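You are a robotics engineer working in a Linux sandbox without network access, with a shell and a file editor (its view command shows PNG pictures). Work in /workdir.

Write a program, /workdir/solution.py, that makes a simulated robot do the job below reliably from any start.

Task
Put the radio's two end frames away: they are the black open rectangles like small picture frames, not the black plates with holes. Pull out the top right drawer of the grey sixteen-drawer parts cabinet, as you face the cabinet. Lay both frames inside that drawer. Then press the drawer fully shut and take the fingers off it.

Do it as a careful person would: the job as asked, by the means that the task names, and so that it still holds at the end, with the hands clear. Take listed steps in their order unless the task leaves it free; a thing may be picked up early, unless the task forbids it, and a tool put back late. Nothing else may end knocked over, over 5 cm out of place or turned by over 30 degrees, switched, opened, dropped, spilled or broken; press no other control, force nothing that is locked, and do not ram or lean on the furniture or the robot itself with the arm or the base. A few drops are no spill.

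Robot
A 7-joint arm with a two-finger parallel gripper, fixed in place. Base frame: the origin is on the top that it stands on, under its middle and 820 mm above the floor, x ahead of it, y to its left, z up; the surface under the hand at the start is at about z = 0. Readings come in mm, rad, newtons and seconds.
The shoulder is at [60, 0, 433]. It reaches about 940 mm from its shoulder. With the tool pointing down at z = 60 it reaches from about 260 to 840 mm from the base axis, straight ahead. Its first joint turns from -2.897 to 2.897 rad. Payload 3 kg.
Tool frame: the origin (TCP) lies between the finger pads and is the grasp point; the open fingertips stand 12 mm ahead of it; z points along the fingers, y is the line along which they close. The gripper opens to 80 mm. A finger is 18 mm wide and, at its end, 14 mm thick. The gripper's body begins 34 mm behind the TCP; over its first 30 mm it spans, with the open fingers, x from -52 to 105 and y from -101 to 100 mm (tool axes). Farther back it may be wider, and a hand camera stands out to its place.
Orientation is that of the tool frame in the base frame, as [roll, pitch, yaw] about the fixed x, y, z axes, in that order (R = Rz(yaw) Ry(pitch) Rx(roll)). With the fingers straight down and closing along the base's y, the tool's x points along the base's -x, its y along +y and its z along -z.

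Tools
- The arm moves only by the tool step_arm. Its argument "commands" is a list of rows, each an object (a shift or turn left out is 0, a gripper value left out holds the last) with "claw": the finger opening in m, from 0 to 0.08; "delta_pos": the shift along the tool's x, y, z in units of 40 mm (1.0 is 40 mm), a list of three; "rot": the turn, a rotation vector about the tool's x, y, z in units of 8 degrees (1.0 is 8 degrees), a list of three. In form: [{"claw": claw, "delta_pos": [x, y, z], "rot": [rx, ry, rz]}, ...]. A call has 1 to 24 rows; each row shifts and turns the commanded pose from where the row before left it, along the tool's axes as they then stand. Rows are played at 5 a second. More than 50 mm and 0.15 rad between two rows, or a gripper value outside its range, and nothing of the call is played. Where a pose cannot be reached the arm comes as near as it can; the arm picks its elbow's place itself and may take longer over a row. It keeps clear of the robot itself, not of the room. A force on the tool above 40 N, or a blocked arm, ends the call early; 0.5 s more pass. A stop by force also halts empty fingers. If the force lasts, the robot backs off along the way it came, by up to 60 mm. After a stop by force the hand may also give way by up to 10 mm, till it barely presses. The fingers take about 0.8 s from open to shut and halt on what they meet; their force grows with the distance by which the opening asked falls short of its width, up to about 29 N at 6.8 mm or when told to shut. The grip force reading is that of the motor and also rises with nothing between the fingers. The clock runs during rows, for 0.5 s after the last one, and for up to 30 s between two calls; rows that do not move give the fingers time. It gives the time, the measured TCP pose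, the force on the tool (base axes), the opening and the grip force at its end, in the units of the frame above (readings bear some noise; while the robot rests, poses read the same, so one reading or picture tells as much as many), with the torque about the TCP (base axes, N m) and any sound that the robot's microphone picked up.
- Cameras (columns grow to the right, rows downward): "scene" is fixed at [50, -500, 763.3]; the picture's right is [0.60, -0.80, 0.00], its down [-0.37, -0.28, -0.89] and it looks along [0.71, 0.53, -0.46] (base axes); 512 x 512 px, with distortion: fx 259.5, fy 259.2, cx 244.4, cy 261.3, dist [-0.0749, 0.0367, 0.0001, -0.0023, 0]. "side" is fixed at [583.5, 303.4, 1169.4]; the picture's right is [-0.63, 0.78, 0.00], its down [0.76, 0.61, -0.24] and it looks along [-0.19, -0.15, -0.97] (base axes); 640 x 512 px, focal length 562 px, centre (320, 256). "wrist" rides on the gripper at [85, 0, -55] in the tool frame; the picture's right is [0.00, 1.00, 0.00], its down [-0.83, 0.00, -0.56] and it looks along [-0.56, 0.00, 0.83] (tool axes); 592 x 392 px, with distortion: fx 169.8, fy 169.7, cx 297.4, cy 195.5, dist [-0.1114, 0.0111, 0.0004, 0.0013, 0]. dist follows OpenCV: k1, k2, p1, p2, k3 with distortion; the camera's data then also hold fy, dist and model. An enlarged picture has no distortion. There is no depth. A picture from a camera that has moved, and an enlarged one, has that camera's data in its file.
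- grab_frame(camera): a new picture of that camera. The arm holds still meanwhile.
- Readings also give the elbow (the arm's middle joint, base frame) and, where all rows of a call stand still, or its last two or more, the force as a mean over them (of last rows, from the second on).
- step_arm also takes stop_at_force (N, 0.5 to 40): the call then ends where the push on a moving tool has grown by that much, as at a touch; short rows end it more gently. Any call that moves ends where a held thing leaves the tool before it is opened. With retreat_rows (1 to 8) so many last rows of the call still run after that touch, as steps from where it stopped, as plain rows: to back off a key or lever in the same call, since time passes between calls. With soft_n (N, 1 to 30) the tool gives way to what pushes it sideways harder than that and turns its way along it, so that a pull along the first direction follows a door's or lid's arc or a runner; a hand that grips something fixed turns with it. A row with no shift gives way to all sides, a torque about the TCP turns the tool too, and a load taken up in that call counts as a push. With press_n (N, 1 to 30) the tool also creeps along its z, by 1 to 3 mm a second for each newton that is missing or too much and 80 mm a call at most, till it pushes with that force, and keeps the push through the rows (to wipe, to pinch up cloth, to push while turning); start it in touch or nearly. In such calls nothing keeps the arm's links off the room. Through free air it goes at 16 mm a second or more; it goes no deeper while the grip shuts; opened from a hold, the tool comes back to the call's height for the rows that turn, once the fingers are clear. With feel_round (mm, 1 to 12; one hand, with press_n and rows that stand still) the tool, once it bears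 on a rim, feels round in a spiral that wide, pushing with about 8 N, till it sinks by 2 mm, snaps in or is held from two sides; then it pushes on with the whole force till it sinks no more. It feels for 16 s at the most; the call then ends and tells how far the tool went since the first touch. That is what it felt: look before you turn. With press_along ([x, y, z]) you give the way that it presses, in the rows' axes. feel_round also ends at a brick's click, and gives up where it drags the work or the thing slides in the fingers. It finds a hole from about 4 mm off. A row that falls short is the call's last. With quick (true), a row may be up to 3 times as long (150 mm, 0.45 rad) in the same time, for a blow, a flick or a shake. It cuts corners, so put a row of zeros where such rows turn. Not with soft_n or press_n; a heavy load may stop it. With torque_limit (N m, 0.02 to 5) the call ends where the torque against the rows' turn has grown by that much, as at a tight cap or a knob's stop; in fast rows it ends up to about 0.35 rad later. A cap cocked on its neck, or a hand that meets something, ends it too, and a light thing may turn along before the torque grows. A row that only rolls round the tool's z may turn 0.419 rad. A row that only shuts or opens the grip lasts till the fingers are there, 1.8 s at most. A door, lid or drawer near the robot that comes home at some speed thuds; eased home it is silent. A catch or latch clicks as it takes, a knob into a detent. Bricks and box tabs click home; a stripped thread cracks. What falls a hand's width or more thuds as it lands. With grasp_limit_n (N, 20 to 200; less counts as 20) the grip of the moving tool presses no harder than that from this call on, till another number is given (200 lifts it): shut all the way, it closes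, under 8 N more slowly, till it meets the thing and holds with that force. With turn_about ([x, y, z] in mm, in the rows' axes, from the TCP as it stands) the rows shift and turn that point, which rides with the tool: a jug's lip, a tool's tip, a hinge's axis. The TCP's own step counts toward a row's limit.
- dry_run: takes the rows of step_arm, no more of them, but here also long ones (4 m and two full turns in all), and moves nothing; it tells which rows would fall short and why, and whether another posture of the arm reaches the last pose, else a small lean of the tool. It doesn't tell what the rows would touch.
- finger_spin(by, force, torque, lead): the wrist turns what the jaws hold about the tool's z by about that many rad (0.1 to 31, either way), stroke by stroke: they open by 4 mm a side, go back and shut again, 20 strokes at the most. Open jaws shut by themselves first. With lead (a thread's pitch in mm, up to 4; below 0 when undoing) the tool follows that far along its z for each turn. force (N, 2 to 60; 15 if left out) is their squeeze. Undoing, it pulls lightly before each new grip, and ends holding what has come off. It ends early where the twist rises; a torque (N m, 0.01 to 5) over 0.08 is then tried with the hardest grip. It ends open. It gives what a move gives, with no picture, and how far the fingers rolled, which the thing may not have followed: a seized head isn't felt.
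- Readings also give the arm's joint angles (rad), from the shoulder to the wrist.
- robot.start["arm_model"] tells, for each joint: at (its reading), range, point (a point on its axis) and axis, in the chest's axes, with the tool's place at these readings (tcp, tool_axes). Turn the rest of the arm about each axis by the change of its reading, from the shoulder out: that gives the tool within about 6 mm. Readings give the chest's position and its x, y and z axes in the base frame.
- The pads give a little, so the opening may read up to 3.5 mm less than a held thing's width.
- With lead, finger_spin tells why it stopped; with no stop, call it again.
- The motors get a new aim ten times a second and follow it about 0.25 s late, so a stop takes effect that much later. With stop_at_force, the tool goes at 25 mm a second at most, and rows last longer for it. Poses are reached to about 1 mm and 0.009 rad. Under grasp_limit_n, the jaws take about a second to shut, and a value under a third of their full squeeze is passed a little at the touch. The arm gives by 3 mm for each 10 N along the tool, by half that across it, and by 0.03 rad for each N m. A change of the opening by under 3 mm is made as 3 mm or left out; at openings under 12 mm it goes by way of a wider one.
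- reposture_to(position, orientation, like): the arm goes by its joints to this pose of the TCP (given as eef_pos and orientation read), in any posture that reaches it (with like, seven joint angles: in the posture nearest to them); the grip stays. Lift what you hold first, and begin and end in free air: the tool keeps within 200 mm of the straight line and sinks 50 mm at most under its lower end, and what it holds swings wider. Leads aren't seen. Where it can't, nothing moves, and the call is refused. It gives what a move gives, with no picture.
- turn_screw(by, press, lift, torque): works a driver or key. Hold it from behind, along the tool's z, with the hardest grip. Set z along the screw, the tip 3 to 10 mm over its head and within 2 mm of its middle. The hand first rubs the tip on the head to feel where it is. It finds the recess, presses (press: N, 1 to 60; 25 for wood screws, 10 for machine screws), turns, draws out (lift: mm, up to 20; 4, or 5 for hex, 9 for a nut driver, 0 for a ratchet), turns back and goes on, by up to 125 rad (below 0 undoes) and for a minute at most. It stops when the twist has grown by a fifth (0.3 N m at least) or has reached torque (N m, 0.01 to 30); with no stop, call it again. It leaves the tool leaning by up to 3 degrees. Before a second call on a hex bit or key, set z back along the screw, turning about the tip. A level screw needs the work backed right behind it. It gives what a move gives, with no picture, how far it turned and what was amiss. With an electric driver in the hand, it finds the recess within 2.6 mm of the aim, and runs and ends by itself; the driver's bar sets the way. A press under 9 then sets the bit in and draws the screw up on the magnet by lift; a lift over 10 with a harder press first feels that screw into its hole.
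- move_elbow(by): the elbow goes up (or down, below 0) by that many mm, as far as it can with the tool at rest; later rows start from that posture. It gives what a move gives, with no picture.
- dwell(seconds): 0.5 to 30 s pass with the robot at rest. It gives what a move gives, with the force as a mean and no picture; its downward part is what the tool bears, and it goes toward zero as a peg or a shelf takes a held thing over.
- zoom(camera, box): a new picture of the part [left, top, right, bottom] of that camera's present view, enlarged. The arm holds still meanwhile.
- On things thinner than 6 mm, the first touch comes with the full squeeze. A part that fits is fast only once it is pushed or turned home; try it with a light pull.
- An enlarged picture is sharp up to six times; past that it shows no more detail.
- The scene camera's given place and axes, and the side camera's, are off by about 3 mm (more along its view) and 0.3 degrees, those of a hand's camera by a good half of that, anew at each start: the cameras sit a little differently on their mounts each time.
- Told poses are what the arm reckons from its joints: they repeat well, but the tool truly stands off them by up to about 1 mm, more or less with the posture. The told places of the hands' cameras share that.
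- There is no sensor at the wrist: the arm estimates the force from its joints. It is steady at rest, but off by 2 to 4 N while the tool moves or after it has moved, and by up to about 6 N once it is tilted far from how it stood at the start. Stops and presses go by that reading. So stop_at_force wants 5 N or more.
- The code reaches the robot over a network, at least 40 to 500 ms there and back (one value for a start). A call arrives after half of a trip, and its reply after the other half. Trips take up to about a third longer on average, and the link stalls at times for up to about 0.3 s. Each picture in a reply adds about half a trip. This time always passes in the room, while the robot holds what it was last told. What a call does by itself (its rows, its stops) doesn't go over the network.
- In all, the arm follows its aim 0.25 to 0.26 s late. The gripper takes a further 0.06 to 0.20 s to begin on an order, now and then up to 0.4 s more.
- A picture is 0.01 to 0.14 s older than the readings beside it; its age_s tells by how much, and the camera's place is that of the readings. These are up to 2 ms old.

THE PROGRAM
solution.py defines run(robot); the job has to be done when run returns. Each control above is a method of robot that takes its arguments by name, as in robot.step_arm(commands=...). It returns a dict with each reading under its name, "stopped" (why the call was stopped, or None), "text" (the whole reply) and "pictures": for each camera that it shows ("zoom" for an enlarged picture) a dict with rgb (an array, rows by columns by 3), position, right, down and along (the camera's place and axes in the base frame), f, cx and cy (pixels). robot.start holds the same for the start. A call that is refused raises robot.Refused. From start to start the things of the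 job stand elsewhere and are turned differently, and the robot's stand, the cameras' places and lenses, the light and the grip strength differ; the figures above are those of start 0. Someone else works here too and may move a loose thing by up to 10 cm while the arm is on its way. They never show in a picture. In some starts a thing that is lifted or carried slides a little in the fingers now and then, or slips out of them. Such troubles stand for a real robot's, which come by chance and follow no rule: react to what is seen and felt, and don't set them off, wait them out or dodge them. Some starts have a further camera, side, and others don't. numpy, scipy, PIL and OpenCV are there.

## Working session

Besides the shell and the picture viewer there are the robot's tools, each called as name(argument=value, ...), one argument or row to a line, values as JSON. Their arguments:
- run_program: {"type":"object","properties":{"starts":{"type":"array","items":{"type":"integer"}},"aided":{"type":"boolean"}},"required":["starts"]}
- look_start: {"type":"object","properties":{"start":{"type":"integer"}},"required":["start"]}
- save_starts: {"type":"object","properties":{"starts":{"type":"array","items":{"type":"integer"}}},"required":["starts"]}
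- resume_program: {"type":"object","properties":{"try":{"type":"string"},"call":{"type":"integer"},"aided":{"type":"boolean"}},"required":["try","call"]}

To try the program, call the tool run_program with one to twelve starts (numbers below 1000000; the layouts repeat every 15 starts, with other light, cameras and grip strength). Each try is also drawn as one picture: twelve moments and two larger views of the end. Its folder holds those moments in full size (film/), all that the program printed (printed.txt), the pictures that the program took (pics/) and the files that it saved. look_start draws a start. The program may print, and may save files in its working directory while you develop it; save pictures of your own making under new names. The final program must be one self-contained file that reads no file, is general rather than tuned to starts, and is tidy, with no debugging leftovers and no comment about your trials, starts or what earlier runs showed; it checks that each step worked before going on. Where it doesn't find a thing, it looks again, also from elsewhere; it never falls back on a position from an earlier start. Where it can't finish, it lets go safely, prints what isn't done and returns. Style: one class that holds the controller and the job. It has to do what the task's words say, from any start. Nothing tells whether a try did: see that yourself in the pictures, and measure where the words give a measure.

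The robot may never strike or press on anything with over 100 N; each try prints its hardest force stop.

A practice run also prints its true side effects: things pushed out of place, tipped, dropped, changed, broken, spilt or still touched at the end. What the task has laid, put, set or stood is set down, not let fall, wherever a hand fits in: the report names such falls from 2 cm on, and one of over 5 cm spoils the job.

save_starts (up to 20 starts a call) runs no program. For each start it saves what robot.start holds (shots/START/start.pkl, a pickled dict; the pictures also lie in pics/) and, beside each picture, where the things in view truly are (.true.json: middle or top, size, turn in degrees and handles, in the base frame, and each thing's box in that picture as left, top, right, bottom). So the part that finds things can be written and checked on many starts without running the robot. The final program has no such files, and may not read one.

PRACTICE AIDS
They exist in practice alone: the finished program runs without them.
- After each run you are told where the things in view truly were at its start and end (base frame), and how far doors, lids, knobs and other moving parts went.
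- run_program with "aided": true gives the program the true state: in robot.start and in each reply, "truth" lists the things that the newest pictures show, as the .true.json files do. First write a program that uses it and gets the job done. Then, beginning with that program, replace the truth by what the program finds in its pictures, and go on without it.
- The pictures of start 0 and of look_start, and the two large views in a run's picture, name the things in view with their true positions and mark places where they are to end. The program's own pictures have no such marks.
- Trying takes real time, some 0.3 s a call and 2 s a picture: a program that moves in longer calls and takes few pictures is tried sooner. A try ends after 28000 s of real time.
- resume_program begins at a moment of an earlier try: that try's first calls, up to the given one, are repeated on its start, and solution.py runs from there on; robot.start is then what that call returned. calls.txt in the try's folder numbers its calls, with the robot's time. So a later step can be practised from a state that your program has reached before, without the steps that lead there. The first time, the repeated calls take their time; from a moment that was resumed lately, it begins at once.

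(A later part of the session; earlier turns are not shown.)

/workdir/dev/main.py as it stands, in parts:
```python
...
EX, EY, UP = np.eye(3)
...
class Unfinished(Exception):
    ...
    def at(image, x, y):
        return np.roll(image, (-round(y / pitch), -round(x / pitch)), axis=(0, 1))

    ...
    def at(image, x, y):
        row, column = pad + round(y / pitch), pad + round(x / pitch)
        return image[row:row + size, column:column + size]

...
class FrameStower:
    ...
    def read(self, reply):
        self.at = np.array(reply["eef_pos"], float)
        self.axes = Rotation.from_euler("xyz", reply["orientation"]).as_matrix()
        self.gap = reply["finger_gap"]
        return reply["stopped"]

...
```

run_program(
  starts=[0,1,2,3,4,5],
)

```text
start 0: the program ran to its end; ended at 166 s after 86 calls; force stops 0; side effects: none; picture: runs/008_start0/film.png
truly, at the start (base frame, mm): top right parts cabinet drawer middle [665.0, 415.0, 248.0], slid to 0.0 (shut 0.0, open 125.0); end frame middle [418.0, -106.0, 4.0], turned -87.0 degrees; end frame middle [587.0, -86.0, 4.0], turned 77.0 degrees
truly, at the end (base frame, mm): top right parts cabinet drawer middle [665.0, 415.0, 248.0], slid to -0.0 (shut 0.0, open 125.0); end frame middle [650.0, 428.0, 233.0], turned -180.0 degrees; top right parts cabinet drawer inside top [667.0, 415.0, 231.0], turned -90.0 degrees; end frame middle [650.0, 427.0, 238.0], turned 1.0 degrees; red toroid core middle [610.0, 503.0, 235.0], turned -77.0 degrees; red toroid core middle [639.0, 514.0, 235.0], turned -80.0 degrees; top third parts cabinet drawer middle [665.0, 512.0, 248.0], slid to 0.0 (shut 0.0, open 125.0); red toroid core middle [667.0, 511.0, 235.0], turned -81.0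 degrees; quartz crystal middle [609.0, 401.0, 160.0], turned -94.0 degrees; second right parts cabinet drawer middle [665.0, 415.0, 175.0], slid to 0.0 (shut 0.0, open 125.0); spare control knob middle [611.0, 512.0, 165.0], turned -98.0 degrees; spare control knob middle [638.0, 514.0, 165.0], turned -94.0 degrees; second third parts cabinet drawer middle [665.0, 512.0, 175.0], slid to 0.0 (shut 0.0, open 125.0); top second parts cabinet drawer middle [665.0, 609.0, 248.0], slid to 0.0 (shut 0.0, open 125.0); hexagon coax adapter middle [611.0, 411.0, 91.0], turned -102.0 degrees; third right parts cabinet drawer middle [665.0, 415.0, 102.0], slid to 0.0 (shut 0.0, open 125.0)
truly, parts that move: top right parts cabinet drawer slides from 0 (shut) to 125 (open) mm: 0 at the start, 0 to 122.5 on the way, -0 at the end; clear screw box lid turns from 0 (shut) to 175 (open) degrees: 95 at the start, 95 to 95 on the way, 95 at the end; top third parts cabinet drawer slides from 0 (shut) to 125 (open) mm: 0 at the start, 0 to 0 on the way, 0 at the end; top second parts cabinet drawer slides from 0 (shut) to 125 (open) mm: 0 at the start, 0 to 0 on the way, 0 at the end; second third parts cabinet drawer slides from 0 (shut) to 125 (open) mm: 0 at the start, 0 to 0 on the way, 0 at the end; second right parts cabinet drawer slides from 0 (shut) to 125 (open) mm: 0 at the start, 0 to 0 on the way, 0 at the end; second second parts cabinet drawer slides from 0 (shut) to 125 (open) mm: 0 at the start, 0 to 0 on the way, 0 at the end; top left parts cabinet drawer slides from 0 (shut) to 125 (open) mm: 0 at the start, 0 to 0 on the way, 0 at the end
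cabinet [664.3 414.7  -1.3] 179.95529304833522 [(np.float64(1.0), 417.0, -106.0, 5.0), (np.float64(0.97), 586.0, -86.0, 5.0), (np.float64(0.76), 302.0, 502.0, 5.0)]
frame [ 417.2 -106.4    5.3]
grasp [ 435.4 -105.5    4.9] 0.9 11.4 False 1.9
hover [ 0.2  0.1 -0. ] 1.0
depth 3.1739252325677825 [-0.3  1.2 -8.8]
gap 10.3
carried True 10.3
in hand [ 0.1 17.4  8.2] [ 0.1 18.1  8.3] [ 0.1 -0.8  1. ] 1.0
laid True [ 60.5   4.1 259.4] 10.3
frame [585.7 -85.6   5.9]
grasp [599.7 -99.    5.2] 2.6 11.3 False 1.53
hover [ 0.3 -0.7 -0. ] 0.8942307692307693
depth 5.230962196777856 [-0.7 -0.5 -6.8]
gap 10.6
carried True 10.6
in hand [-9.6 17.2  6.1] [-10.6  16.6   6.5] [ 1.  -1.3  1.8] 1.0
laid True [ 70.5   3.6 259.2] 10.6
pushed -0.8 True

start 1: the program ran to its end; ended at 332 s after 165 calls; force stops 0; side effects: end frame was dropped, not set down; end frame was dropped, not set down; picture: runs/008_start1/film.png
truly, at the start (base frame, mm): top right parts cabinet drawer middle [247.0, 693.0, 248.0], slid to 0.0 (shut 0.0, open 125.0); end frame middle [441.0, 150.0, 4.0], turned -42.0 degrees; top right parts cabinet drawer inside top [249.0, 694.0, 231.0], turned -45.0 degrees; end frame middle [467.0, 369.0, 3.0], turned 133.0 degrees
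truly, at the end (base frame, mm): top right parts cabinet drawer middle [247.0, 693.0, 248.0], slid to 0.0 (shut 0.0, open 125.0); end frame middle [223.0, 690.0, 237.0], turned -135.0 degrees; top right parts cabinet drawer inside top [249.0, 694.0, 231.0], turned -45.0 degrees; end frame middle [241.0, 664.0, 233.0], turned 47.0 degrees; red toroid core middle [146.0, 716.0, 235.0], turned -32.0 degrees; red toroid core middle [159.0, 744.0, 235.0], turned -35.0 degrees; top third parts cabinet drawer middle [179.0, 761.0, 248.0], slid to 0.0 (shut 0.0, open 125.0); red toroid core middle [180.0, 763.0, 235.0], turned -36.0 degrees; second right parts cabinet drawer middle [247.0, 693.0, 175.0], slid to 0.0 (shut 0.0, open 125.0); quartz crystal middle [227.0, 679.0, 160.0], turned -31.0 degrees; spare control knob middle [141.0, 724.0, 165.0], turned -53.0 degrees; spare control knob middle [158.0, 743.0, 165.0], turned -48.0 degrees; second third parts cabinet drawer middle [179.0, 761.0, 175.0], slid to 0.0 (shut 0.0, open 125.0); top second parts cabinet drawer middle [110.0, 830.0, 248.0], slid to 0.0 (shut 0.0, open 125.0); hexagon coax adapter middle [212.0, 651.0, 91.0], turned -57.0 degrees; third right parts cabinet drawer middle [247.0, 693.0, 102.0], slid to 0.0 (shut 0.0, open 125.0)
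truly, parts that move: top right parts cabinet drawer slides from 0 (shut) to 125 (open) mm: 0 at the start, 0 to 122.7 on the way, 0 at the end; clear screw box lid turns from 0 (shut) to 175 (open) degrees: 95 at the start, 95 to 95 on the way, 95 at the end; second right parts cabinet drawer slides from 0 (shut) to 125 (open) mm: 0 at the start, 0 to 0 on the way, 0 at the end; top third parts cabinet drawer slides from 0 (shut) to 125 (open) mm: 0 at the start, 0 to 0 on the way, 0 at the end; charger's contact lid turns from 0 (shut) to 110 (open) degrees: -0 at the start, -0 to -0 on the way, -0 at the end; third right parts cabinet drawer slides from 0 (shut) to 125 (open) mm: 0 at the start, 0 to 0 on the way, 0 at the end; second third parts cabinet drawer slides from 0 (shut) to 125 (open) mm: 0 at the start, 0 to 0 on the way, 0 at the end; top second parts cabinet drawer slides from 0 (shut) to 125 (open) mm: 0 at the start, 0 to 0 on the way, 0 at the end
cabinet [248.1 691.7  -1.1] 224.9022054712081 [(np.float64(1.0), 467.0, 367.0, 5.0), (np.float64(1.0), 441.0, 149.0, 5.0), (np.float64(0.79), -58.0, 483.0, 27.0)]
frame [467.  367.5   4.1]
grasp [492.8 338.8   4. ] 14.1 7.1 True 0.09
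hover [-0.  -0.2 -0. ] 0.9568965517241379
depth 3.5429080115207796 [ 0.1  0.4 -8.5]
gap 6.1
carried False 0.0
frame [384.9 474.7   7.4]
grasp [362.9 471.8   9.3] 17.4 11.5 False 1.44
hover [-0.  -0.2 -0. ] 0.9482758620689655
depth 8.700928642583145 [-0.5 -0.6 -3.3]
gap 10.6
carried True 10.4
in hand [ 15.3 -15.9   5.1] [ 15.9 -17.2   3.4] [-5.5  0.8 -0.8] 0.9166666666666666
laid True [ 56.4  -2.3 257.7] 10.4
frame [440.9 148.7   6.2]
grasp [453.1 162.2   6. ] 1.0 11.4 False 2.01
hover [ 0.1 -0.2 -0. ] 1.0
depth 4.04093098414664 [-0.8  0.3 -8. ]
gap 10.4
carried False 0.0
frame [438.9 145.    5.6]
grasp [451.1 158.4   5.5] 1.0 11.3 False 2.01
hover [-0.3  0.2 -0. ] 1.0
depth 3.74845913058698 [ 0.5 -0.2 -8.3]
gap 10.4
carried False 0.0
frame [410.  398.1   6.5]
grasp [407.4 379.9   5.8] 1.4 11.3 False -0.97
hover [ 0.1 -0.1  0. ] 0.9482758620689655
depth 5.5475696721163645 [ 0.5  0.2 -6.5]
gap 10.6
carried True 10.6
in hand [-0.5 18.3  5.7] [-0.6 17.3  6.4] [-0.3  2.2 -0.4] 0.9696969696969697
laid True [ 65.8   3.9 256.8] 10.6
pushed -1.1 True

start 2: the program ran to its end; ended at 174 s after 87 calls; force stops 0; side effects: none; picture: runs/008_start2/film.png
truly, at the start (base frame, mm): top right parts cabinet drawer middle [212.0, 728.0, 248.0], slid to 0.0 (shut 0.0, open 125.0); end frame middle [406.0, 185.0, 4.0], turned -42.0 degrees; top right parts cabinet drawer inside top [213.0, 729.0, 231.0], turned -45.0 degrees; end frame middle [471.0, 281.0, 3.0], turned 148.0 degrees
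truly, at the end (base frame, mm): top right parts cabinet drawer middle [212.0, 728.0, 248.0], slid to -0.0 (shut 0.0, open 125.0); end frame middle [194.0, 731.0, 233.0], turned -135.0 degrees; top right parts cabinet drawer inside top [213.0, 729.0, 231.0], turned -45.0 degrees; end frame middle [200.0, 735.0, 238.0], turned -135.0 degrees; red toroid core middle [111.0, 752.0, 235.0], turned -32.0 degrees; red toroid core middle [123.0, 780.0, 235.0], turned -35.0 degrees; top third parts cabinet drawer middle [143.0, 797.0, 248.0], slid to 0.0 (shut 0.0, open 125.0); red toroid core middle [145.0, 798.0, 235.0], turned -36.0 degrees; quartz crystal middle [182.0, 679.0, 160.0], turned -49.0 degrees; second right parts cabinet drawer middle [212.0, 728.0, 175.0], slid to 0.0 (shut 0.0, open 125.0); spare control knob middle [105.0, 759.0, 165.0], turned -53.0 degrees; spare control knob middle [122.0, 779.0, 165.0], turned -48.0 degrees; second third parts cabinet drawer middle [143.0, 797.0, 175.0], slid to 0.0 (shut 0.0, open 125.0); top second parts cabinet drawer middle [75.0, 865.0, 248.0], slid to 0.0 (shut 0.0, open 125.0); hexagon coax adapter middle [176.0, 687.0, 91.0], turned -57.0 degrees; third right parts cabinet drawer middle [212.0, 728.0, 102.0], slid to 0.0 (shut 0.0, open 125.0)
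truly, parts that move: top right parts cabinet drawer slides from 0 (shut) to 125 (open) mm: 0 at the start, 0 to 122.6 on the way, -0 at the end; clear screw box lid turns from 0 (shut) to 175 (open) degrees: 95 at the start, 95 to 95 on the way, 95 at the end; second right parts cabinet drawer slides from 0 (shut) to 125 (open) mm: 0 at the start, 0 to 0 on the way, 0 at the end; charger's contact lid turns from 0 (shut) to 110 (open) degrees: -0 at the start, -0 to -0 on the way, -0 at the end; top third parts cabinet drawer slides from 0 (shut) to 125 (open) mm: 0 at the start, 0 to 0 on the way, 0 at the end; top second parts cabinet drawer slides from 0 (shut) to 125 (open) mm: 0 at the start, 0 to 0 on the way, 0 at the end; second third parts cabinet drawer slides from 0 (shut) to 125 (open) mm: 0 at the start, 0 to 0 on the way, 0 at the end; second second parts cabinet drawer slides from 0 (shut) to 125 (open) mm: 0 at the start, 0 to 0 on the way, 0 at the end
cabinet [211.9 729.4  -0.8] 225.03014533729953 [(np.float64(1.0), 406.0, 187.0, 5.0), (np.float64(0.93), 471.0, 283.0, 5.0), (np.float64(0.79), -95.0, 520.0, 27.0)]
frame [405.4 185.7   6.2]
grasp [417.5 199.2   6.2] 0.9 11.3 False 1.9
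hover [-0.2 -1.3 -0. ] 1.0
depth 4.1244256502628245 [-0.7 -0.  -7.9]
gap 10.4
carried True 10.4
in hand [ 0.5 18.5  7.9] [ 0.6 18.5  8.2] [ 0.8 -1.3  0.6] 1.0
laid True [ 59.    4.6 258.4] 10.4
frame [470.8 281.3   4.4]
grasp [448.1 273.5   4.6] 2.3 7.3 False -1.18
hover [ 0.1 -0.4  0. ] 0.9607843137254902
depth 3.9964775926017317 [ 0. -1. -8.]
gap 6.4
carried True 6.4
in hand [-15.1  19.7   8. ] [-16.2  19.6   8.4] [-2.4  1.2  1.3] 1.0
laid True [ 67.3   5.5 259.1] 6.4
pushed 0.3 True

start 3: the program ran to its end; ended at 176 s after 88 calls; force stops 0; side effects: none; picture: runs/008_start3/film.png
truly, at the start (base frame, mm): top right parts cabinet drawer middle [141.0, 799.0, 248.0], slid to 0.0 (shut 0.0, open 125.0); end frame middle [335.0, 256.0, 4.0], turned -42.0 degrees; end frame middle [375.0, 475.0, 3.0], turned 152.0 degrees
truly, at the end (base frame, mm): top right parts cabinet drawer middle [141.0, 799.0, 248.0], slid to -0.0 (shut 0.0, open 125.0); end frame middle [116.0, 795.0, 238.0], turned -135.0 degrees; top right parts cabinet drawer inside top [143.0, 800.0, 231.0], turned -45.0 degrees; end frame middle [126.0, 804.0, 233.0], turned -135.0 degrees; red toroid core middle [40.0, 822.0, 235.0], turned -32.0 degrees; red toroid core middle [53.0, 850.0, 235.0], turned -35.0 degrees; top third parts cabinet drawer middle [73.0, 867.0, 248.0], slid to 0.0 (shut 0.0, open 125.0); red toroid core middle [74.0, 869.0, 235.0], turned -36.0 degrees; quartz crystal middle [112.0, 750.0, 160.0], turned -49.0 degrees; second right parts cabinet drawer middle [141.0, 799.0, 175.0], slid to 0.0 (shut 0.0, open 125.0); spare control knob middle [35.0, 830.0, 165.0], turned -53.0 degrees; spare control knob middle [52.0, 850.0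, 165.0], turned -48.0 degrees; second third parts cabinet drawer middle [73.0, 867.0, 175.0], slid to 0.0 (shut 0.0, open 125.0); top second parts cabinet drawer middle [4.0, 936.0, 248.0], slid to 0.0 (shut 0.0, open 125.0); hexagon coax adapter middle [106.0, 757.0, 91.0], turned -57.0 degrees; third right parts cabinet drawer middle [141.0, 799.0, 102.0], slid to 0.0 (shut 0.0, open 125.0)
truly, parts that move: top right parts cabinet drawer slides from 0 (shut) to 125 (open) mm: 0 at the start, 0 to 121.8 on the way, -0 at the end; clear screw box lid turns from 0 (shut) to 175 (open) degrees: 95 at the start, 95 to 95 on the way, 95 at the end; top third parts cabinet drawer slides from 0 (shut) to 125 (open) mm: 0 at the start, 0 to 0 on the way, 0 at the end; top second parts cabinet drawer slides from 0 (shut) to 125 (open) mm: 0 at the start, 0 to 0 on the way, 0 at the end; second third parts cabinet drawer slides from 0 (shut) to 125 (open) mm: 0 at the start, 0 to 0 on the way, 0 at the end; second right parts cabinet drawer slides from 0 (shut) to 125 (open) mm: 0 at the start, 0 to 0 on the way, 0 at the end; second second parts cabinet drawer slides from 0 (shut) to 125 (open) mm: 0 at the start, 0 to 0 on the way, 0 at the end; top left parts cabinet drawer slides from 0 (shut) to 125 (open) mm: 0 at the start, 0 to 0 on the way, 0 at the end
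cabinet [ 1.427e+02  8.013e+02 -6.000e-01] 224.94602183402444 [(np.float64(1.0), 375.0, 479.0, 5.0), (np.float64(1.0), 337.0, 260.0, 5.0), (np.float64(0.63), -153.0, 578.0, 50.0)]
frame [375.7 476.8   5. ]
grasp [366.9 460.4   5.3] 3.3 7.3 False -1.48
hover [-0.1 -1.  -0. ] 1.0
depth 4.970268884227216 [ 0.6 -0.  -7. ]
gap 6.5
carried True 6.5
in hand [-0.6 18.4  8.1] [-1.8 18.8  8.3] [-1.7  1.7  0.4] 1.0
laid True [ 57.2   4.4 258.1] 6.5
frame [335.9 258.1   5.9]
grasp [348.  271.6   5.8] 0.7 11.4 False 1.65
hover [-0.8 -1.1 -0. ] 1.0
depth 3.9293070743091683 [ 0.7 -0.4 -8.1]
gap 10.2
carried True 10.2
in hand [-0.7 18.1  7.9] [-1.  18.3  7.7] [ 1.2 -0.1  0.8] 0.9428571428571428
laid True [ 70.2   3.7 256.9] 10.2
pushed 1.6 True

start 4: the program ran to its end; ended at 150 s after 85 calls; force stops 0; side effects: none; picture: runs/008_start4/film.png
truly, at the start (base frame, mm): top right parts cabinet drawer middle [665.0, 364.0, 248.0], slid to 0.0 (shut 0.0, open 125.0); end frame middle [418.0, -156.0, 4.0], turned -87.0 degrees; end frame middle [574.0, -115.0, 4.0], turned 80.0 degrees; red toroid core middle [639.0, 464.0, 235.0], turned -80.0 degrees; top third parts cabinet drawer middle [665.0, 461.0, 248.0], slid to 0.0 (shut 0.0, open 125.0); second right parts cabinet drawer middle [665.0, 364.0, 175.0], slid to 0.0 (shut 0.0, open 125.0)
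truly, at the end (base frame, mm): top right parts cabinet drawer middle [665.0, 364.0, 248.0], slid to -0.0 (shut 0.0, open 125.0); end frame middle [654.0, 378.0, 233.0], turned -180.0 degrees; top right parts cabinet drawer inside top [667.0, 364.0, 231.0], turned -90.0 degrees; end frame middle [647.0, 348.0, 237.0], turned 178.0 degrees; red toroid core middle [610.0, 453.0, 235.0], turned -77.0 degrees; red toroid core middle [639.0, 464.0, 235.0], turned -80.0 degrees; top third parts cabinet drawer middle [665.0, 461.0, 248.0], slid to 0.0 (shut 0.0, open 125.0); red toroid core middle [667.0, 461.0, 235.0], turned -81.0 degrees; quartz crystal middle [609.0, 351.0, 160.0], turned -94.0 degrees; second right parts cabinet drawer middle [665.0, 364.0, 175.0], slid to 0.0 (shut 0.0, open 125.0); spare control knob middle [612.0, 462.0, 165.0], turned -98.0 degrees; spare control knob middle [638.0, 464.0, 165.0], turned -94.0 degrees; second third parts cabinet drawer middle [665.0, 461.0, 175.0], slid to 0.0 (shut 0.0, open 125.0); top second parts cabinet drawer middle [665.0, 558.0, 248.0], slid to 0.0 (shut 0.0, open 125.0); hexagon coax adapter middle [611.0, 360.0, 91.0], turned -102.0 degrees; third right parts cabinet drawer middle [665.0, 364.0, 102.0], slid to 0.0 (shut 0.0, open 125.0)
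truly, parts that move: top right parts cabinet drawer slides from 0 (shut) to 125 (open) mm: 0 at the start, 0 to 122.3 on the way, -0 at the end; top third parts cabinet drawer slides from 0 (shut) to 125 (open) mm: 0 at the start, 0 to 0 on the way, 0 at the end; second right parts cabinet drawer slides from 0 (shut) to 125 (open) mm: 0 at the start, 0 to 0 on the way, 0 at the end; top second parts cabinet drawer slides from 0 (shut) to 125 (open) mm: 0 at the start, 0 to 0 on the way, 0 at the end; second third parts cabinet drawer slides from 0 (shut) to 125 (open) mm: 0 at the start, 0 to 0 on the way, 0 at the end; second second parts cabinet drawer slides from 0 (shut) to 125 (open) mm: 0 at the start, 0 to 0 on the way, 0 at the end; top left parts cabinet drawer slides from 0 (shut) to 125 (open) mm: 0 at the start, 0 to 0 on the way, 0 at the end; third third parts cabinet drawer slides from 0 (shut) to 125 (open) mm: 0 at the start, 0 to 0 on the way, 0 at the end
cabinet [ 6.676e+02  3.632e+02 -4.000e-01] 179.9085071292426 [(np.float64(1.0), 420.0, -158.0, 5.0), (np.float64(0.85), 577.0, -116.0, 5.0), (np.float64(0.71), 306.0, 450.0, 5.0)]
frame [ 419.  -157.5    6.2]
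grasp [ 437.1 -156.6    6.2] 1.0 11.3 False 2.01
hover [ 0.1  0.  -0. ] 1.0
depth 4.291659038551026 [-0.6  0.3 -7.7]
gap 10.2
carried True 10.2
in hand [ 0.6 17.8  7.6] [-1.2 18.1  7.9] [ 1.2 -1.5  0.8] 1.0
laid True [ 58.8   4.  259.3] 10.2
frame [ 575.2 -115.9    6.4]
grasp [ 591.4 -118.7    6.1] 27.0 11.3 False -1.52
hover [-0.1  0.4  0. ] 0.853448275862069
depth 5.57893834420853 [ 0.2 -0.3 -6.4]
gap 10.5
carried True 10.5
in hand [ -0.2 -16.2   6.2] [ -1.6 -16.7   5.5] [ 3.8 -0.  -0. ] 0.9696969696969697
laid True [ 65.7  -2.6 258.5] 10.5
pushed 1.5 True

start 5: the program ran to its end; ended at 181 s after 86 calls; force stops 0; side effects: none; picture: runs/008_start5/film.png
truly, at the start (base frame, mm): top right parts cabinet drawer middle [665.0, 365.0, 248.0], slid to 0.0 (shut 0.0, open 125.0); end frame middle [418.0, -156.0, 4.0], turned -87.0 degrees; end frame middle [605.0, -64.0, 3.0], turned -74.0 degrees
truly, at the end (base frame, mm): top right parts cabinet drawer middle [665.0, 365.0, 248.0], slid to -0.0 (shut 0.0, open 125.0); end frame middle [647.0, 378.0, 238.0], turned 180.0 degrees; top right parts cabinet drawer inside top [667.0, 365.0, 231.0], turned -90.0 degrees; end frame middle [645.0, 379.0, 233.0], turned 0.0 degrees; red toroid core middle [610.0, 453.0, 235.0], turned -77.0 degrees; red toroid core middle [639.0, 464.0, 235.0], turned -80.0 degrees; top third parts cabinet drawer middle [665.0, 462.0, 248.0], slid to 0.0 (shut 0.0, open 125.0); red toroid core middle [667.0, 461.0, 235.0], turned -81.0 degrees; quartz crystal middle [609.0, 351.0, 160.0], turned -94.0 degrees; second right parts cabinet drawer middle [665.0, 365.0, 175.0], slid to 0.0 (shut 0.0, open 125.0); quartz crystal middle [641.0, 369.0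, 160.0], turned -76.0 degrees; spare control knob middle [611.0, 462.0, 165.0], turned -98.0 degrees; spare control knob middle [638.0, 464.0, 165.0], turned -94.0 degrees; second third parts cabinet drawer middle [665.0, 462.0, 175.0], slid to 0.0 (shut 0.0, open 125.0); top second parts cabinet drawer middle [665.0, 559.0, 248.0], slid to 0.0 (shut 0.0, open 125.0); hexagon coax adapter middle [611.0, 361.0, 91.0], turned -102.0 degrees
truly, parts that move: top right parts cabinet drawer slides from 0 (shut) to 125 (open) mm: 0 at the start, 0 to 122.1 on the way, -0 at the end; top third parts cabinet drawer slides from 0 (shut) to 125 (open) mm: 0 at the start, 0 to 0 on the way, 0 at the end; top second parts cabinet drawer slides from 0 (shut) to 125 (open) mm: 0 at the start, 0 to 0 on the way, 0 at the end; second third parts cabinet drawer slides from 0 (shut) to 125 (open) mm: 0 at the start, 0 to 0 on the way, 0 at the end; second right parts cabinet drawer slides from 0 (shut) to 125 (open) mm: 0 at the start, 0 to 0 on the way, 0 at the end; second second parts cabinet drawer slides from 0 (shut) to 125 (open) mm: 0 at the start, 0 to 0 on the way, 0 at the end; top left parts cabinet drawer slides from 0 (shut) to 125 (open) mm: 0 at the start, 0 to 0 on the way, 0 at the end; third third parts cabinet drawer slides from 0 (shut) to 125 (open) mm: 0 at the start, 0 to 0 on the way, 0 at the end
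cabinet [ 6.663e+02  3.653e+02 -6.000e-01] 179.89783228307041 [(np.float64(1.0), 607.0, -63.0, 5.0), (np.float64(0.98), 416.0, -148.0, 27.0), (np.float64(0.62), 298.0, 437.0, 27.0)]
frame [605.9 -63.3   4.8]
grasp [594.4 -82.3   4.6] 13.4 11.6 False -1.13
hover [-0.8  0.3 -0. ] 1.0
depth 4.198645302112671 [ 0.9 -0.3 -7.8]
gap 10.4
carried True 10.4
in hand [14.2 16.4  7.9] [13.  16.7  8.6] [-0.6  1.1 -0.2] 1.0
laid True [ 55.5   2.7 257.8] 10.4
frame [ 419.3 -155.8    5.2]
grasp [ 437.4 -154.9    5.5] 1.0 11.3 False 2.01
hover [-0.9  0.3  0. ] 1.0
depth 3.670528606884652 [-1.2  0.5 -8.3]
gap 10.4
carried True 10.4
in hand [ 0.8 18.3  8.5] [ 0.3 18.9  8.5] [ 1.8 -0.9  0.4] 1.0
laid True [ 66.    4.9 257.8] 10.4
pushed 0.6 True
```

```bash
cd /workdir; sed -n 26,165p runs/008_start1/calls.txt | awk '{printf "%s:%s:%s  ", $1,$2,substr($4,1,4)} END{print ""}'; ls runs/008_start1/film runs/008_start1/pics | grep -v json | tr '\n' ' '
```

```text
26:64.4:step  27:66.1:step  28:66.5:zoom  29:67.9:step  30:68.3:zoom  31:69.9:step  32:70.3:zoom  33:73.4:zoom  34:75.5:step  35:77.2:step  36:78.6:step  37:79.0:zoom  38:80.3:step  39:83.0:step  40:85.3:step  41:86.4:step  42:88.1:step  43:90.3:step  44:93.4:step  45:95.3:step  46:97.2:step  47:97.5:zoom  48:99.0:step  49:99.3:zoom  50:101.0:step  51:101.3:zoom  52:106.6:step  53:106.9:zoom  54:108.4:step  55:108.8:zoom  56:110.4:step  57:110.8:zoom  58:113.6:zoom  59:115.5:step  60:119.8:step  61:121.1:step  62:121.4:zoom  63:122.7:step  64:125.4:step  65:128.0:step  66:129.3:step  67:131.6:step  68:134.6:step  69:139.3:step  70:139.7:zoom  71:141.2:step  72:144.9:step  73:146.2:step  74:148.2:step  75:148.6:zoom  76:154.4:step  77:155.5:step  78:157.2:step  79:157.5:zoom  80:159.0:step  81:159.4:zoom  82:161.0:step  83:161.4:zoom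  84:164.9:zoom  85:166.6:step  86:172.1:step  87:173.3:step  88:173.7:zoom  89:175.0:step  90:177.7:step  91:180.0:step  92:181.1:step  93:182.4:step  94:184.6:step  95:187.7:step  96:188.4:step  97:194.1:step  98:194.4:zoom  99:195.9:step  100:196.3:zoom  101:197.9:step  102:198.3:zoom  103:201.6:zoom  104:203.3:step  105:208.8:step  106:210.2:step  107:210.6:zoom  108:211.9:step  109:214.5:step  110:216.8:step  111:217.8:step  112:219.1:step  113:221.4:step  114:224.4:step  115:229.5:step  116:233.5:step  117:233.9:zoom  118:235.3:step  119:235.7:zoom  120:237.4:step  121:237.7:zoom  122:246.3:step  123:248.4:step  124:248.8:zoom  125:250.7:step  126:251.1:zoom  127:252.7:step  128:254.2:step  129:254.5:zoom  130:263.3:step  131:263.7:zoom  132:268.4:grab  133:271.8:step  134:272.2:zoom  135:273.7:step  136:274.0:zoom  137:275.7:step  138:276.0:zoom  139:279.0:zoom  140:281.0:step  141:284.2:step  142:285.5:step  143:285.9:zoom  144:287.2:step  145:289.9:step  146:292.8:step  147:293.8:step  148:295.1:step  149:297.4:step  150:300.4:step  151:304.7:step  152:305.0:zoom  153:306.5:step  154:310.2:step  155:311.5:step  156:313.5:step  157:313.9:zoom  158:316.0:step  159:317.6:step  160:319.0:step  161:324.7:step  162:326.1:step  163:328.7:step  164:329.9:step  165:331.6:step  
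runs/008_start1/film: 00_0s.png 01_24s.png 02_48s.png 03_76s.png 04_93s.png 05_114s.png 06_139s.png 07_167s.png 08_198s.png 09_246s.png 10_294s.png 11_332s.png  runs/008_start1/pics: 000_scene.png 000_side.png 000_wrist.png 002_zoom.png 003_zoom.png 004_wrist.png 007_zoom.png 008_wrist.png 011_zoom.png 012_wrist.png 017_zoom.png 020_zoom.png 036_zoom.png 038_zoom.png 041_zoom.png 042_zoom.png 047_zoom.png 060_zoom.png 063_zoom.png 065_zoom.png 068_zoom.png 070_zoom.png 072_zoom.png 073_zoom.png 079_zoom.png 089_zoom.png 095_zoom.png 100_zoom.png 102_zoom.png 104_zoom.png 105_zoom.png 110_zoom.png 122_zoom.png 124_zoom.png 127_zoom.png 128_zoom.png 133_zoom.png 145_zoom.png 147_zoom.png 149_zoom.png 153_zoom.png 155_zoom.png 158_zoom.png 161_zoom.png 162_wrist.png 164_zoom.png 166_zoom.png 168_zoom.png 169_zoom.png 174_zoom.png 184_zoom.png 190_zoom.png 
```

View /workdir/runs/008_start1/film.png

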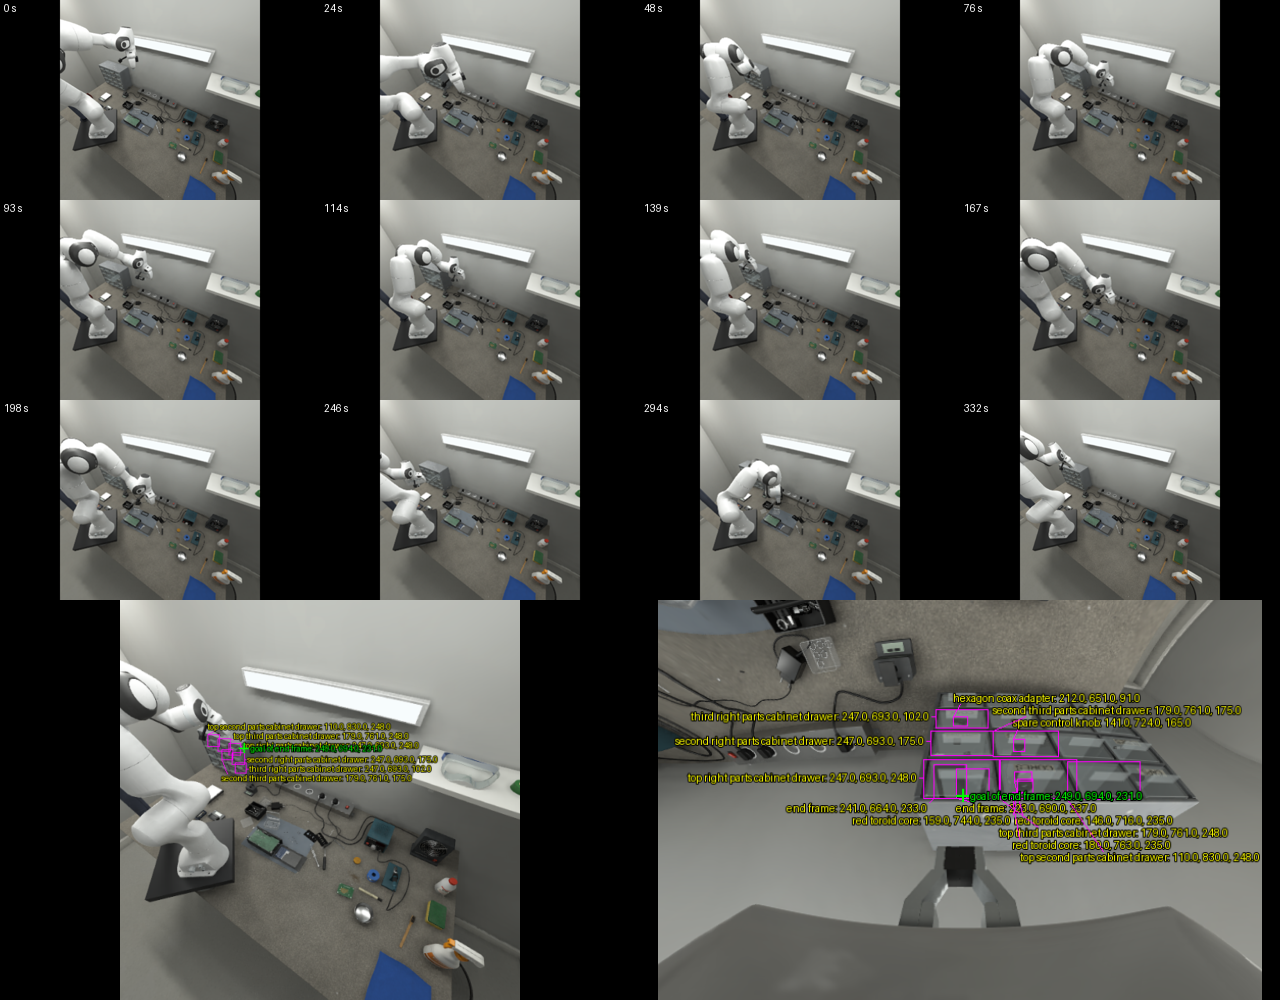

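```bash
cd /workdir; cat > dev/exp6.py <<'EOF'

def run(robot):
    S=FrameStower.__new__(FrameStower); S.robot=robot; S.read(robot.start); S.aim,S.aim_axes=S.at,S.axes
    np.set_printoptions(precision=1,suppress=True,linewidth=200)
    def show(tag):
        r=robot.grab_frame(camera='wrist'); r['pictures']['wrist']['rgb']
        fs=[t for t in r['truth'] if t['name']=='end frame']
        f=min(fs,key=lambda t:np.linalg.norm(np.array(t['centre'])-S.at)) if fs else None
        print(tag,round(r.get('time',0),1),S.at,S.gap,r.get('grip_force'),None if f is None else ((np.array(f['centre'])-S.at)@S.axes,f.get('yaw'),f.get('size')))
    orig=robot.step_arm
    show('start')
    home=S.at.copy()
    for k in range(24):
        d=[UP*50,UP*50,EY*60,-EY*60,-UP*50,-UP*50][k%6]
        rows=[{'delta_pos':(d@S.axes/40/3).tolist()}]*3
        r=robot.step_arm(commands=rows); S.read(r)
        if r['stopped']: print(r['text'])
        show(k)
        if S.gap<3: break
EOF
(sed '/^def run(robot)/,$d' dev/main.py; cat dev/exp6.py) > solution.py
```

```text
(no output)
```

resume_program(
  try="008_start1",
  call=94,
  aided=true,
)

```text
start 1: the program ran to its end; ended at 198 s after 13 calls; force stops 0; side effects: none; picture: runs/009_start1/film.png
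truly, at the start (base frame, mm): top right parts cabinet drawer middle [247.0, 693.0, 248.0], slid to 0.0 (shut 0.0, open 125.0); end frame middle [441.0, 150.0, 4.0], turned -42.0 degrees; top right parts cabinet drawer inside top [249.0, 694.0, 231.0], turned -45.0 degrees; end frame middle [467.0, 369.0, 3.0], turned 133.0 degrees
truly, at the end (base frame, mm): top right parts cabinet drawer middle [161.0, 606.0, 248.0], slid to 122.6 (shut 0.0, open 125.0); end frame middle [441.0, 150.0, 4.0], turned -42.0 degrees; top right parts cabinet drawer inside top [162.0, 607.0, 231.0], turned -45.0 degrees; end frame middle [157.0, 579.0, 233.0], turned 47.0 degrees; thin hex nut middle [482.0, 98.0, 3.0], turned -15.0 degrees; adapter cord middle [537.0, 202.0, 3.0]; solder drop middle [552.0, 161.0, 1.0], turned -45.0 degrees; clear screw box lid middle [361.0, 217.0, 56.0], turned to 95.0 degrees (shut 0.0, open 175.0); silver hex key middle [431.0, 68.0, 2.0], turned 116.0 degrees; dark hex key middle [448.0, 53.0, 2.0], turned -77.0 degrees; clear screw box middle [344.0, 184.0, 14.0], turned -27.0 degrees; silicone work mat middle [372.0, 78.0, 2.0], turned -42.0 degrees; aerial end panel middle [545.0, 59.0, 2.0], turned -56.0 degrees; mains adapter middle [388.0, 318.0, 13.0], turned -97.0 degrees; open radio middle [286.0, 82.0, 25.0], turned -45.0 degrees; jack end panel middle [591.0, 25.0, 3.0], turned -73.0 degrees
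truly, parts that move: top right parts cabinet drawer slides from 0 (shut) to 125 (open) mm: 0 at the start, 0 to 122.7 on the way, 122.6 at the end; clear screw box lid turns from 0 (shut) to 175 (open) degrees: 95 at the start, 95 to 95 on the way, 95 at the end; second right parts cabinet drawer slides from 0 (shut) to 125 (open) mm: 0 at the start, 0 to 0 on the way, 0 at the end; top third parts cabinet drawer slides from 0 (shut) to 125 (open) mm: 0 at the start, 0 to 0 on the way, 0 at the end; charger's contact lid turns from 0 (shut) to 110 (open) degrees: -0 at the start, -0 to -0 on the way, -0 at the end; third right parts cabinet drawer slides from 0 (shut) to 125 (open) mm: 0 at the start, 0 to 0 on the way, 0 at the end; second third parts cabinet drawer slides from 0 (shut) to 125 (open) mm: 0 at the start, 0 to 0 on the way, 0 at the end; top second parts cabinet drawer slides from 0 (shut) to 125 (open) mm: 0 at the start, 0 to 0 on the way, 0 at the end
start 0 [452.7 162.   44. ] 10.4 None (array([ 0.1, 17.5,  9.9]), -42.0, [86.0, 48.0, 5.0])
0 0 [452.1 162.2  94.4] 10.4 None (array([ 0.6, 17.3,  9.3]), -42.0, [86.0, 48.0, 5.0])
1 0 [452.  161.8 145. ] 10.4 None (array([ 0.5, 16.9,  9.9]), -42.0, [86.0, 48.0, 5.0])
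2 0 [451.5 222.9 144.2] 10.4 None (array([ 0.2, 17.3, 10.1]), -42.0, [86.0, 48.0, 5.0])
3 0 [451.7 162.5 144.6] 10.4 None (array([ 0.4, 17.9,  9.5]), -42.0, [86.0, 48.0, 5.0])
4 0 [451.8 162.7  94. ] 10.4 None (array([ 0.5, 18.1,  9.9]), -42.0, [86.0, 48.0, 5.0])
time: 196.8
eef_pos: [452.4, 161.6, 43.7]
orientation: [-3.138, 0.005, -0.735]
contact_force: [-0.3, 1.8, 1.2]
ft_torque: [-0.19, -0.09, 0.22]
finger_gap: 0.0
grip_force: 20.0
joint angles: [0.333, 0.649, 0.007, 2.496, -0.225, -0.003, -1.843]
elbow: [301.9, 84.9, 635.0]
joints allow a turn about the tool's z of: [5.061, -2.618]
chest position: [0.1, -0.1, 433.0]
chest axes: [[1.0, 0.0, 0.0], [0.0, 1.0, 0.0], [0.0, 0.0, 1.0]]
stopped in row 3: the held thing left the tool; the commanded pose is now the measured one
5 0 [452.4 161.6  43.7] 0.0 None (array([-0.5, 16.4, 39.6]), -42.0, [86.0, 48.0, 5.0])
```

```bash
cd /workdir; cat > dev/exp6.py <<'EOF'

def run(robot):
    S=FrameStower.__new__(FrameStower); S.robot=robot; S.read(robot.start); S.aim,S.aim_axes=S.at,S.axes
    np.set_printoptions(precision=1,suppress=True,linewidth=200)
    def show(tag):
        r=robot.grab_frame(camera='wrist'); r['pictures']['wrist']['rgb']
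        fs=[t for t in r['truth'] if t['name']=='end frame']
        f=min(fs,key=lambda t:np.linalg.norm(np.array(t['centre'])-S.at)) if fs else None
        print(tag,round(S.at[2]),S.gap,None if f is None else (np.array(f['centre'])-S.at)@S.axes,f and f.get('yaw'))
    show('start')
    for k in range(24):
        d=UP*100 if k==0 else [UP*80,-UP*80][k%2==0]
        rows=[{'delta_pos':(d@S.axes/40/4).tolist()}]*4
        r=robot.step_arm(commands=rows); S.read(r)
        if r['stopped']: print(r['text'][-200:])
        show(k)
        if S.gap<3: break
    robot.dwell(seconds=1)
EOF
(sed '/^def run(robot)/,$d' dev/main.py; cat dev/exp6.py) > solution.py
```

```text
(no output)
```

resume_program(
  try="008_start1",
  call=67,
  aided=true,
)

```text
start 1: the program ran to its end; ended at 187 s after 50 calls; force stops 0; side effects: end frame is still touched; end frame was dropped, not set down; picture: runs/010_start1/film.png
truly, at the start (base frame, mm): top right parts cabinet drawer middle [247.0, 693.0, 248.0], slid to 0.0 (shut 0.0, open 125.0); end frame middle [441.0, 150.0, 4.0], turned -42.0 degrees; top right parts cabinet drawer inside top [249.0, 694.0, 231.0], turned -45.0 degrees; end frame middle [467.0, 369.0, 3.0], turned 133.0 degrees
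truly, at the end (base frame, mm): top right parts cabinet drawer middle [161.0, 606.0, 248.0], slid to 122.6 (shut 0.0, open 125.0); end frame middle [441.0, 150.0, 4.0], turned -42.0 degrees; top right parts cabinet drawer inside top [162.0, 607.0, 231.0], turned -45.0 degrees; end frame middle [387.0, 477.0, 219.0], turned 140.0 degrees; charger's contact lid middle [243.0, 505.0, 67.0], turned to -0.0 degrees (shut 0.0, open 110.0); cell charger cord middle [363.0, 480.0, 12.0]; cell charger plug middle [478.0, 493.0, 36.0], turned -45.0 degrees; clear nut tub middle [323.0, 371.0, 12.0], turned -46.0 degrees; AA cell charger middle [235.0, 497.0, 31.0], turned -45.0 degrees; thin hex nut middle [336.0, 358.0, 2.0], turned -29.0 degrees; second right parts cabinet drawer middle [247.0, 693.0, 175.0], slid to 0.0 (shut 0.0, open 125.0); thin hex nut middle [323.0, 346.0, 2.0], turned -46.0 degrees; black fineliner middle [268.0, 313.0, 42.0], turned 140.0 degrees; mains adapter middle [388.0, 318.0, 13.0], turned -97.0 degrees; tinned wire coil middle [308.0, 301.0, 26.0], turned -45.0 degrees; third right parts cabinet drawer middle [247.0, 693.0, 102.0], slid to 0.0 (shut 0.0, open 125.0)
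truly, parts that move: top right parts cabinet drawer slides from 0 (shut) to 125 (open) mm: 0 at the start, 0 to 122.7 on the way, 122.6 at the end; clear screw box lid turns from 0 (shut) to 175 (open) degrees: 95 at the start, 95 to 95 on the way, 95 at the end; second right parts cabinet drawer slides from 0 (shut) to 125 (open) mm: 0 at the start, 0 to 0 on the way, 0 at the end; top third parts cabinet drawer slides from 0 (shut) to 125 (open) mm: 0 at the start, 0 to 0 on the way, 0 at the end; charger's contact lid turns from 0 (shut) to 110 (open) degrees: -0 at the start, -0 to -0 on the way, -0 at the end; third right parts cabinet drawer slides from 0 (shut) to 125 (open) mm: 0 at the start, 0 to 0 on the way, 0 at the end; second third parts cabinet drawer slides from 0 (shut) to 125 (open) mm: 0 at the start, 0 to 0 on the way, 0 at the end; top second parts cabinet drawer slides from 0 (shut) to 125 (open) mm: 0 at the start, 0 to 0 on the way, 0 at the end
start 43 10.6 [ 15.4 -17.4   4.8] 140.0
0 143 10.4 [ 15.4 -17.2   3.9] 140.0
1 222 10.4 [ 15.5 -17.3   4.5] 140.0
2 143 10.4 [ 15.1 -16.5   3.9] 140.0
3 223 10.4 [ 15.3 -17.3   3.7] 140.0
4 142 10.4 [ 15.7 -16.7   3.6] 140.0
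5 223 10.4 [ 15.2 -17.5   3.9] 140.0
6 142 10.4 [ 15.2 -17.2   3.5] 140.0
7 223 10.4 [ 14.9 -17.2   3.7] 140.0
8 143 10.4 [ 15.2 -16.7   3.9] 140.0
9 223 10.4 [ 15.  -17.2   4. ] 140.0
10 142 10.4 [ 15.3 -16.5   3.2] 140.0
11 223 10.4 [ 14.9 -17.2   4. ] 140.0
12 143 10.4 [ 15.8 -16.5   3.9] 140.0
13 222 10.4 [ 15.5 -17.4   4.3] 140.0
14 142 10.4 [ 15.4 -17.1   3.5] 140.0
15 222 10.4 [ 15.4 -17.7   3.6] 140.0
16 143 10.4 [ 15.3 -16.5   3.9] 140.0
17 223 10.4 [ 15.4 -17.7   4. ] 140.0
18 142 10.4 [ 15.  -16.8   3. ] 140.0
19 223 10.4 [ 15.2 -16.2   4. ] 140.0
20 143 10.4 [ 15.8 -16.9   3.6] 140.0
21 223 10.4 [ 15.8 -17.3   3.7] 140.0
22 143 10.4 [ 15.2 -17.    4. ] 140.0
23 223 10.4 [ 15.3 -17.4   4.4] 140.0
```

```bash
cd /workdir; cat > solution.py <<'EOF'
def run(robot):
    print(robot.start["text"][-330:])
    robot.dwell(seconds=2)
EOF
```

```text
(no output)
```

resume_program(
  try="008_start1",
  call=45,
)

```text
start 1: the program ran to its end; ended at 98 s after 1 calls; force stops 0; side effects: end frame was dropped, not set down; picture: runs/011_start1/film.png
truly, at the start (base frame, mm): top right parts cabinet drawer middle [247.0, 693.0, 248.0], slid to 0.0 (shut 0.0, open 125.0); end frame middle [441.0, 150.0, 4.0], turned -42.0 degrees; top right parts cabinet drawer inside top [249.0, 694.0, 231.0], turned -45.0 degrees; end frame middle [467.0, 369.0, 3.0], turned 133.0 degrees
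truly, at the end (base frame, mm): top right parts cabinet drawer middle [161.0, 606.0, 248.0], slid to 122.6 (shut 0.0, open 125.0); end frame middle [441.0, 150.0, 4.0], turned -42.0 degrees; top right parts cabinet drawer inside top [162.0, 607.0, 231.0], turned -45.0 degrees; end frame middle [385.0, 476.0, 6.0], turned 140.0 degrees; cell charger plug middle [478.0, 493.0, 36.0], turned -45.0 degrees; mains adapter middle [388.0, 318.0, 13.0], turned -97.0 degrees; clear screw box lid middle [361.0, 217.0, 56.0], turned to 95.0 degrees (shut 0.0, open 175.0); tinned wire coil middle [308.0, 301.0, 26.0], turned -45.0 degrees; cell charger cord middle [363.0, 483.0, 12.0]; clear nut tub middle [323.0, 371.0, 12.0], turned -46.0 degrees; black fineliner middle [268.0, 313.0, 42.0], turned 140.0 degrees; soldering station plug middle [675.0, 297.0, 36.0], turned -45.0 degrees; crocodile clip middle [298.0, 282.0, 21.0], turned -136.0 degrees; charger's contact lid middle [243.0, 505.0, 67.0], turned to -0.0 degrees (shut 0.0, open 110.0); braided jack plug middle [295.0, 293.0, 21.0], turned 34.0 degrees; relay middle [306.0, 304.0, 10.0], turned -46.0 degrees
truly, parts that move: top right parts cabinet drawer slides from 0 (shut) to 125 (open) mm: 0 at the start, 0 to 122.7 on the way, 122.6 at the end; clear screw box lid turns from 0 (shut) to 175 (open) degrees: 95 at the start, 95 to 95 on the way, 95 at the end; second right parts cabinet drawer slides from 0 (shut) to 125 (open) mm: 0 at the start, 0 to 0 on the way, 0 at the end; top third parts cabinet drawer slides from 0 (shut) to 125 (open) mm: 0 at the start, 0 to 0 on the way, 0 at the end; charger's contact lid turns from 0 (shut) to 110 (open) degrees: -0 at the start, -0 to -0 on the way, -0 at the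 end; third right parts cabinet drawer slides from 0 (shut) to 125 (open) mm: 0 at the start, 0 to 0 on the way, 0 at the end; second third parts cabinet drawer slides from 0 (shut) to 125 (open) mm: 0 at the start, 0 to 0 on the way, 0 at the end; top second parts cabinet drawer slides from 0 (shut) to 125 (open) mm: 0 at the start, 0 to 0 on the way, 0 at the end
.124, -0.141, 2.15, 0.007, 0.866, -0.187]
elbow: [145.0, 85.9, 736.9]
joints allow a turn about the tool's z of: [2.269, -3.491]
chest position: [0.1, -0.1, 433.0]
chest axes: [[1.0, 0.0, 0.0], [0.0, 1.0, 0.0], [0.0, 0.0, 1.0]]
heard: thud
stopped in row 5: the held thing left the tool; the commanded pose is now the measured one
```

resume_program(
  try="008_start1",
  call=96,
)

```text
start 1: the program ran to its end; ended at 196 s after 1 calls; force stops 0; side effects: end frame is still touched; picture: runs/012_start1/film.png
truly, at the start (base frame, mm): top right parts cabinet drawer middle [247.0, 693.0, 248.0], slid to 0.0 (shut 0.0, open 125.0); end frame middle [441.0, 150.0, 4.0], turned -42.0 degrees; top right parts cabinet drawer inside top [249.0, 694.0, 231.0], turned -45.0 degrees; end frame middle [467.0, 369.0, 3.0], turned 133.0 degrees
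truly, at the end (base frame, mm): top right parts cabinet drawer middle [161.0, 606.0, 248.0], slid to 122.6 (shut 0.0, open 125.0); end frame middle [178.0, 581.0, 334.0], turned -129.0 degrees; top right parts cabinet drawer inside top [162.0, 607.0, 231.0], turned -45.0 degrees; end frame middle [157.0, 579.0, 233.0], turned 47.0 degrees; red toroid core middle [146.0, 716.0, 235.0], turned -32.0 degrees; red toroid core middle [159.0, 744.0, 235.0], turned -35.0 degrees; top third parts cabinet drawer middle [179.0, 761.0, 248.0], slid to 0.0 (shut 0.0, open 125.0); second right parts cabinet drawer middle [247.0, 693.0, 175.0], slid to 0.0 (shut 0.0, open 125.0); second third parts cabinet drawer middle [179.0, 761.0, 175.0], slid to 0.0 (shut 0.0, open 125.0); third right parts cabinet drawer middle [247.0, 693.0, 102.0], slid to 0.0 (shut 0.0, open 125.0); top second parts cabinet drawer middle [110.0, 830.0, 248.0], slid to 0.0 (shut 0.0, open 125.0); charger's contact lid middle [243.0, 505.0, 67.0], turned to -0.0 degrees (shut 0.0, open 110.0); third third parts cabinet drawer middle [179.0, 761.0, 102.0], slid to 0.0 (shut 0.0, open 125.0); second second parts cabinet drawer middle [110.0, 830.0, 175.0], slid to 0.0 (shut 0.0, open 125.0); AA cell charger middle [235.0, 497.0, 31.0], turned -45.0 degrees; bottom right parts cabinet drawer middle [247.0, 693.0, 29.0], slid to 0.0 (shut 0.0, open 125.0)
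truly, parts that move: top right parts cabinet drawer slides from 0 (shut) to 125 (open) mm: 0 at the start, 0 to 122.6 on the way, 122.6 at the end; clear screw box lid turns from 0 (shut) to 175 (open) degrees: 95 at the start, 95 to 95 on the way, 95 at the end; top third parts cabinet drawer slides from 0 (shut) to 125 (open) mm: 0 at the start, 0 to 0 on the way, 0 at the end; second right parts cabinet drawer slides from 0 (shut) to 125 (open) mm: 0 at the start, 0 to 0 on the way, 0 at the end; second third parts cabinet drawer slides from 0 (shut) to 125 (open) mm: 0 at the start, 0 to 0 on the way, 0 at the end; third right parts cabinet drawer slides from 0 (shut) to 125 (open) mm: 0 at the start, 0 to 0 on the way, 0 at the end; top second parts cabinet drawer slides from 0 (shut) to 125 (open) mm: 0 at the start, 0 to 0 on the way, 0 at the end; charger's contact lid turns from 0 (shut) to 110 (open) degrees: -0 at the start, -0 to -0 on the way, -0 at the end
, 2.1, -0.4]
ft_torque: [-0.29, -0.23, 0.14]
finger_gap: 10.4
grip_force: 27.8
joint angles: [0.681, 0.255, 0.695, 2.039, -0.211, 0.911, 0.585]
elbow: [137.0, 129.9, 722.9]
joints allow a turn about the tool's z of: [1.571, -4.712]
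chest position: [0.1, -0.1, 433.0]
chest axes: [[1.0, 0.0, 0.0], [0.0, 1.0, 0.0], [0.0, 0.0, 1.0]]
```

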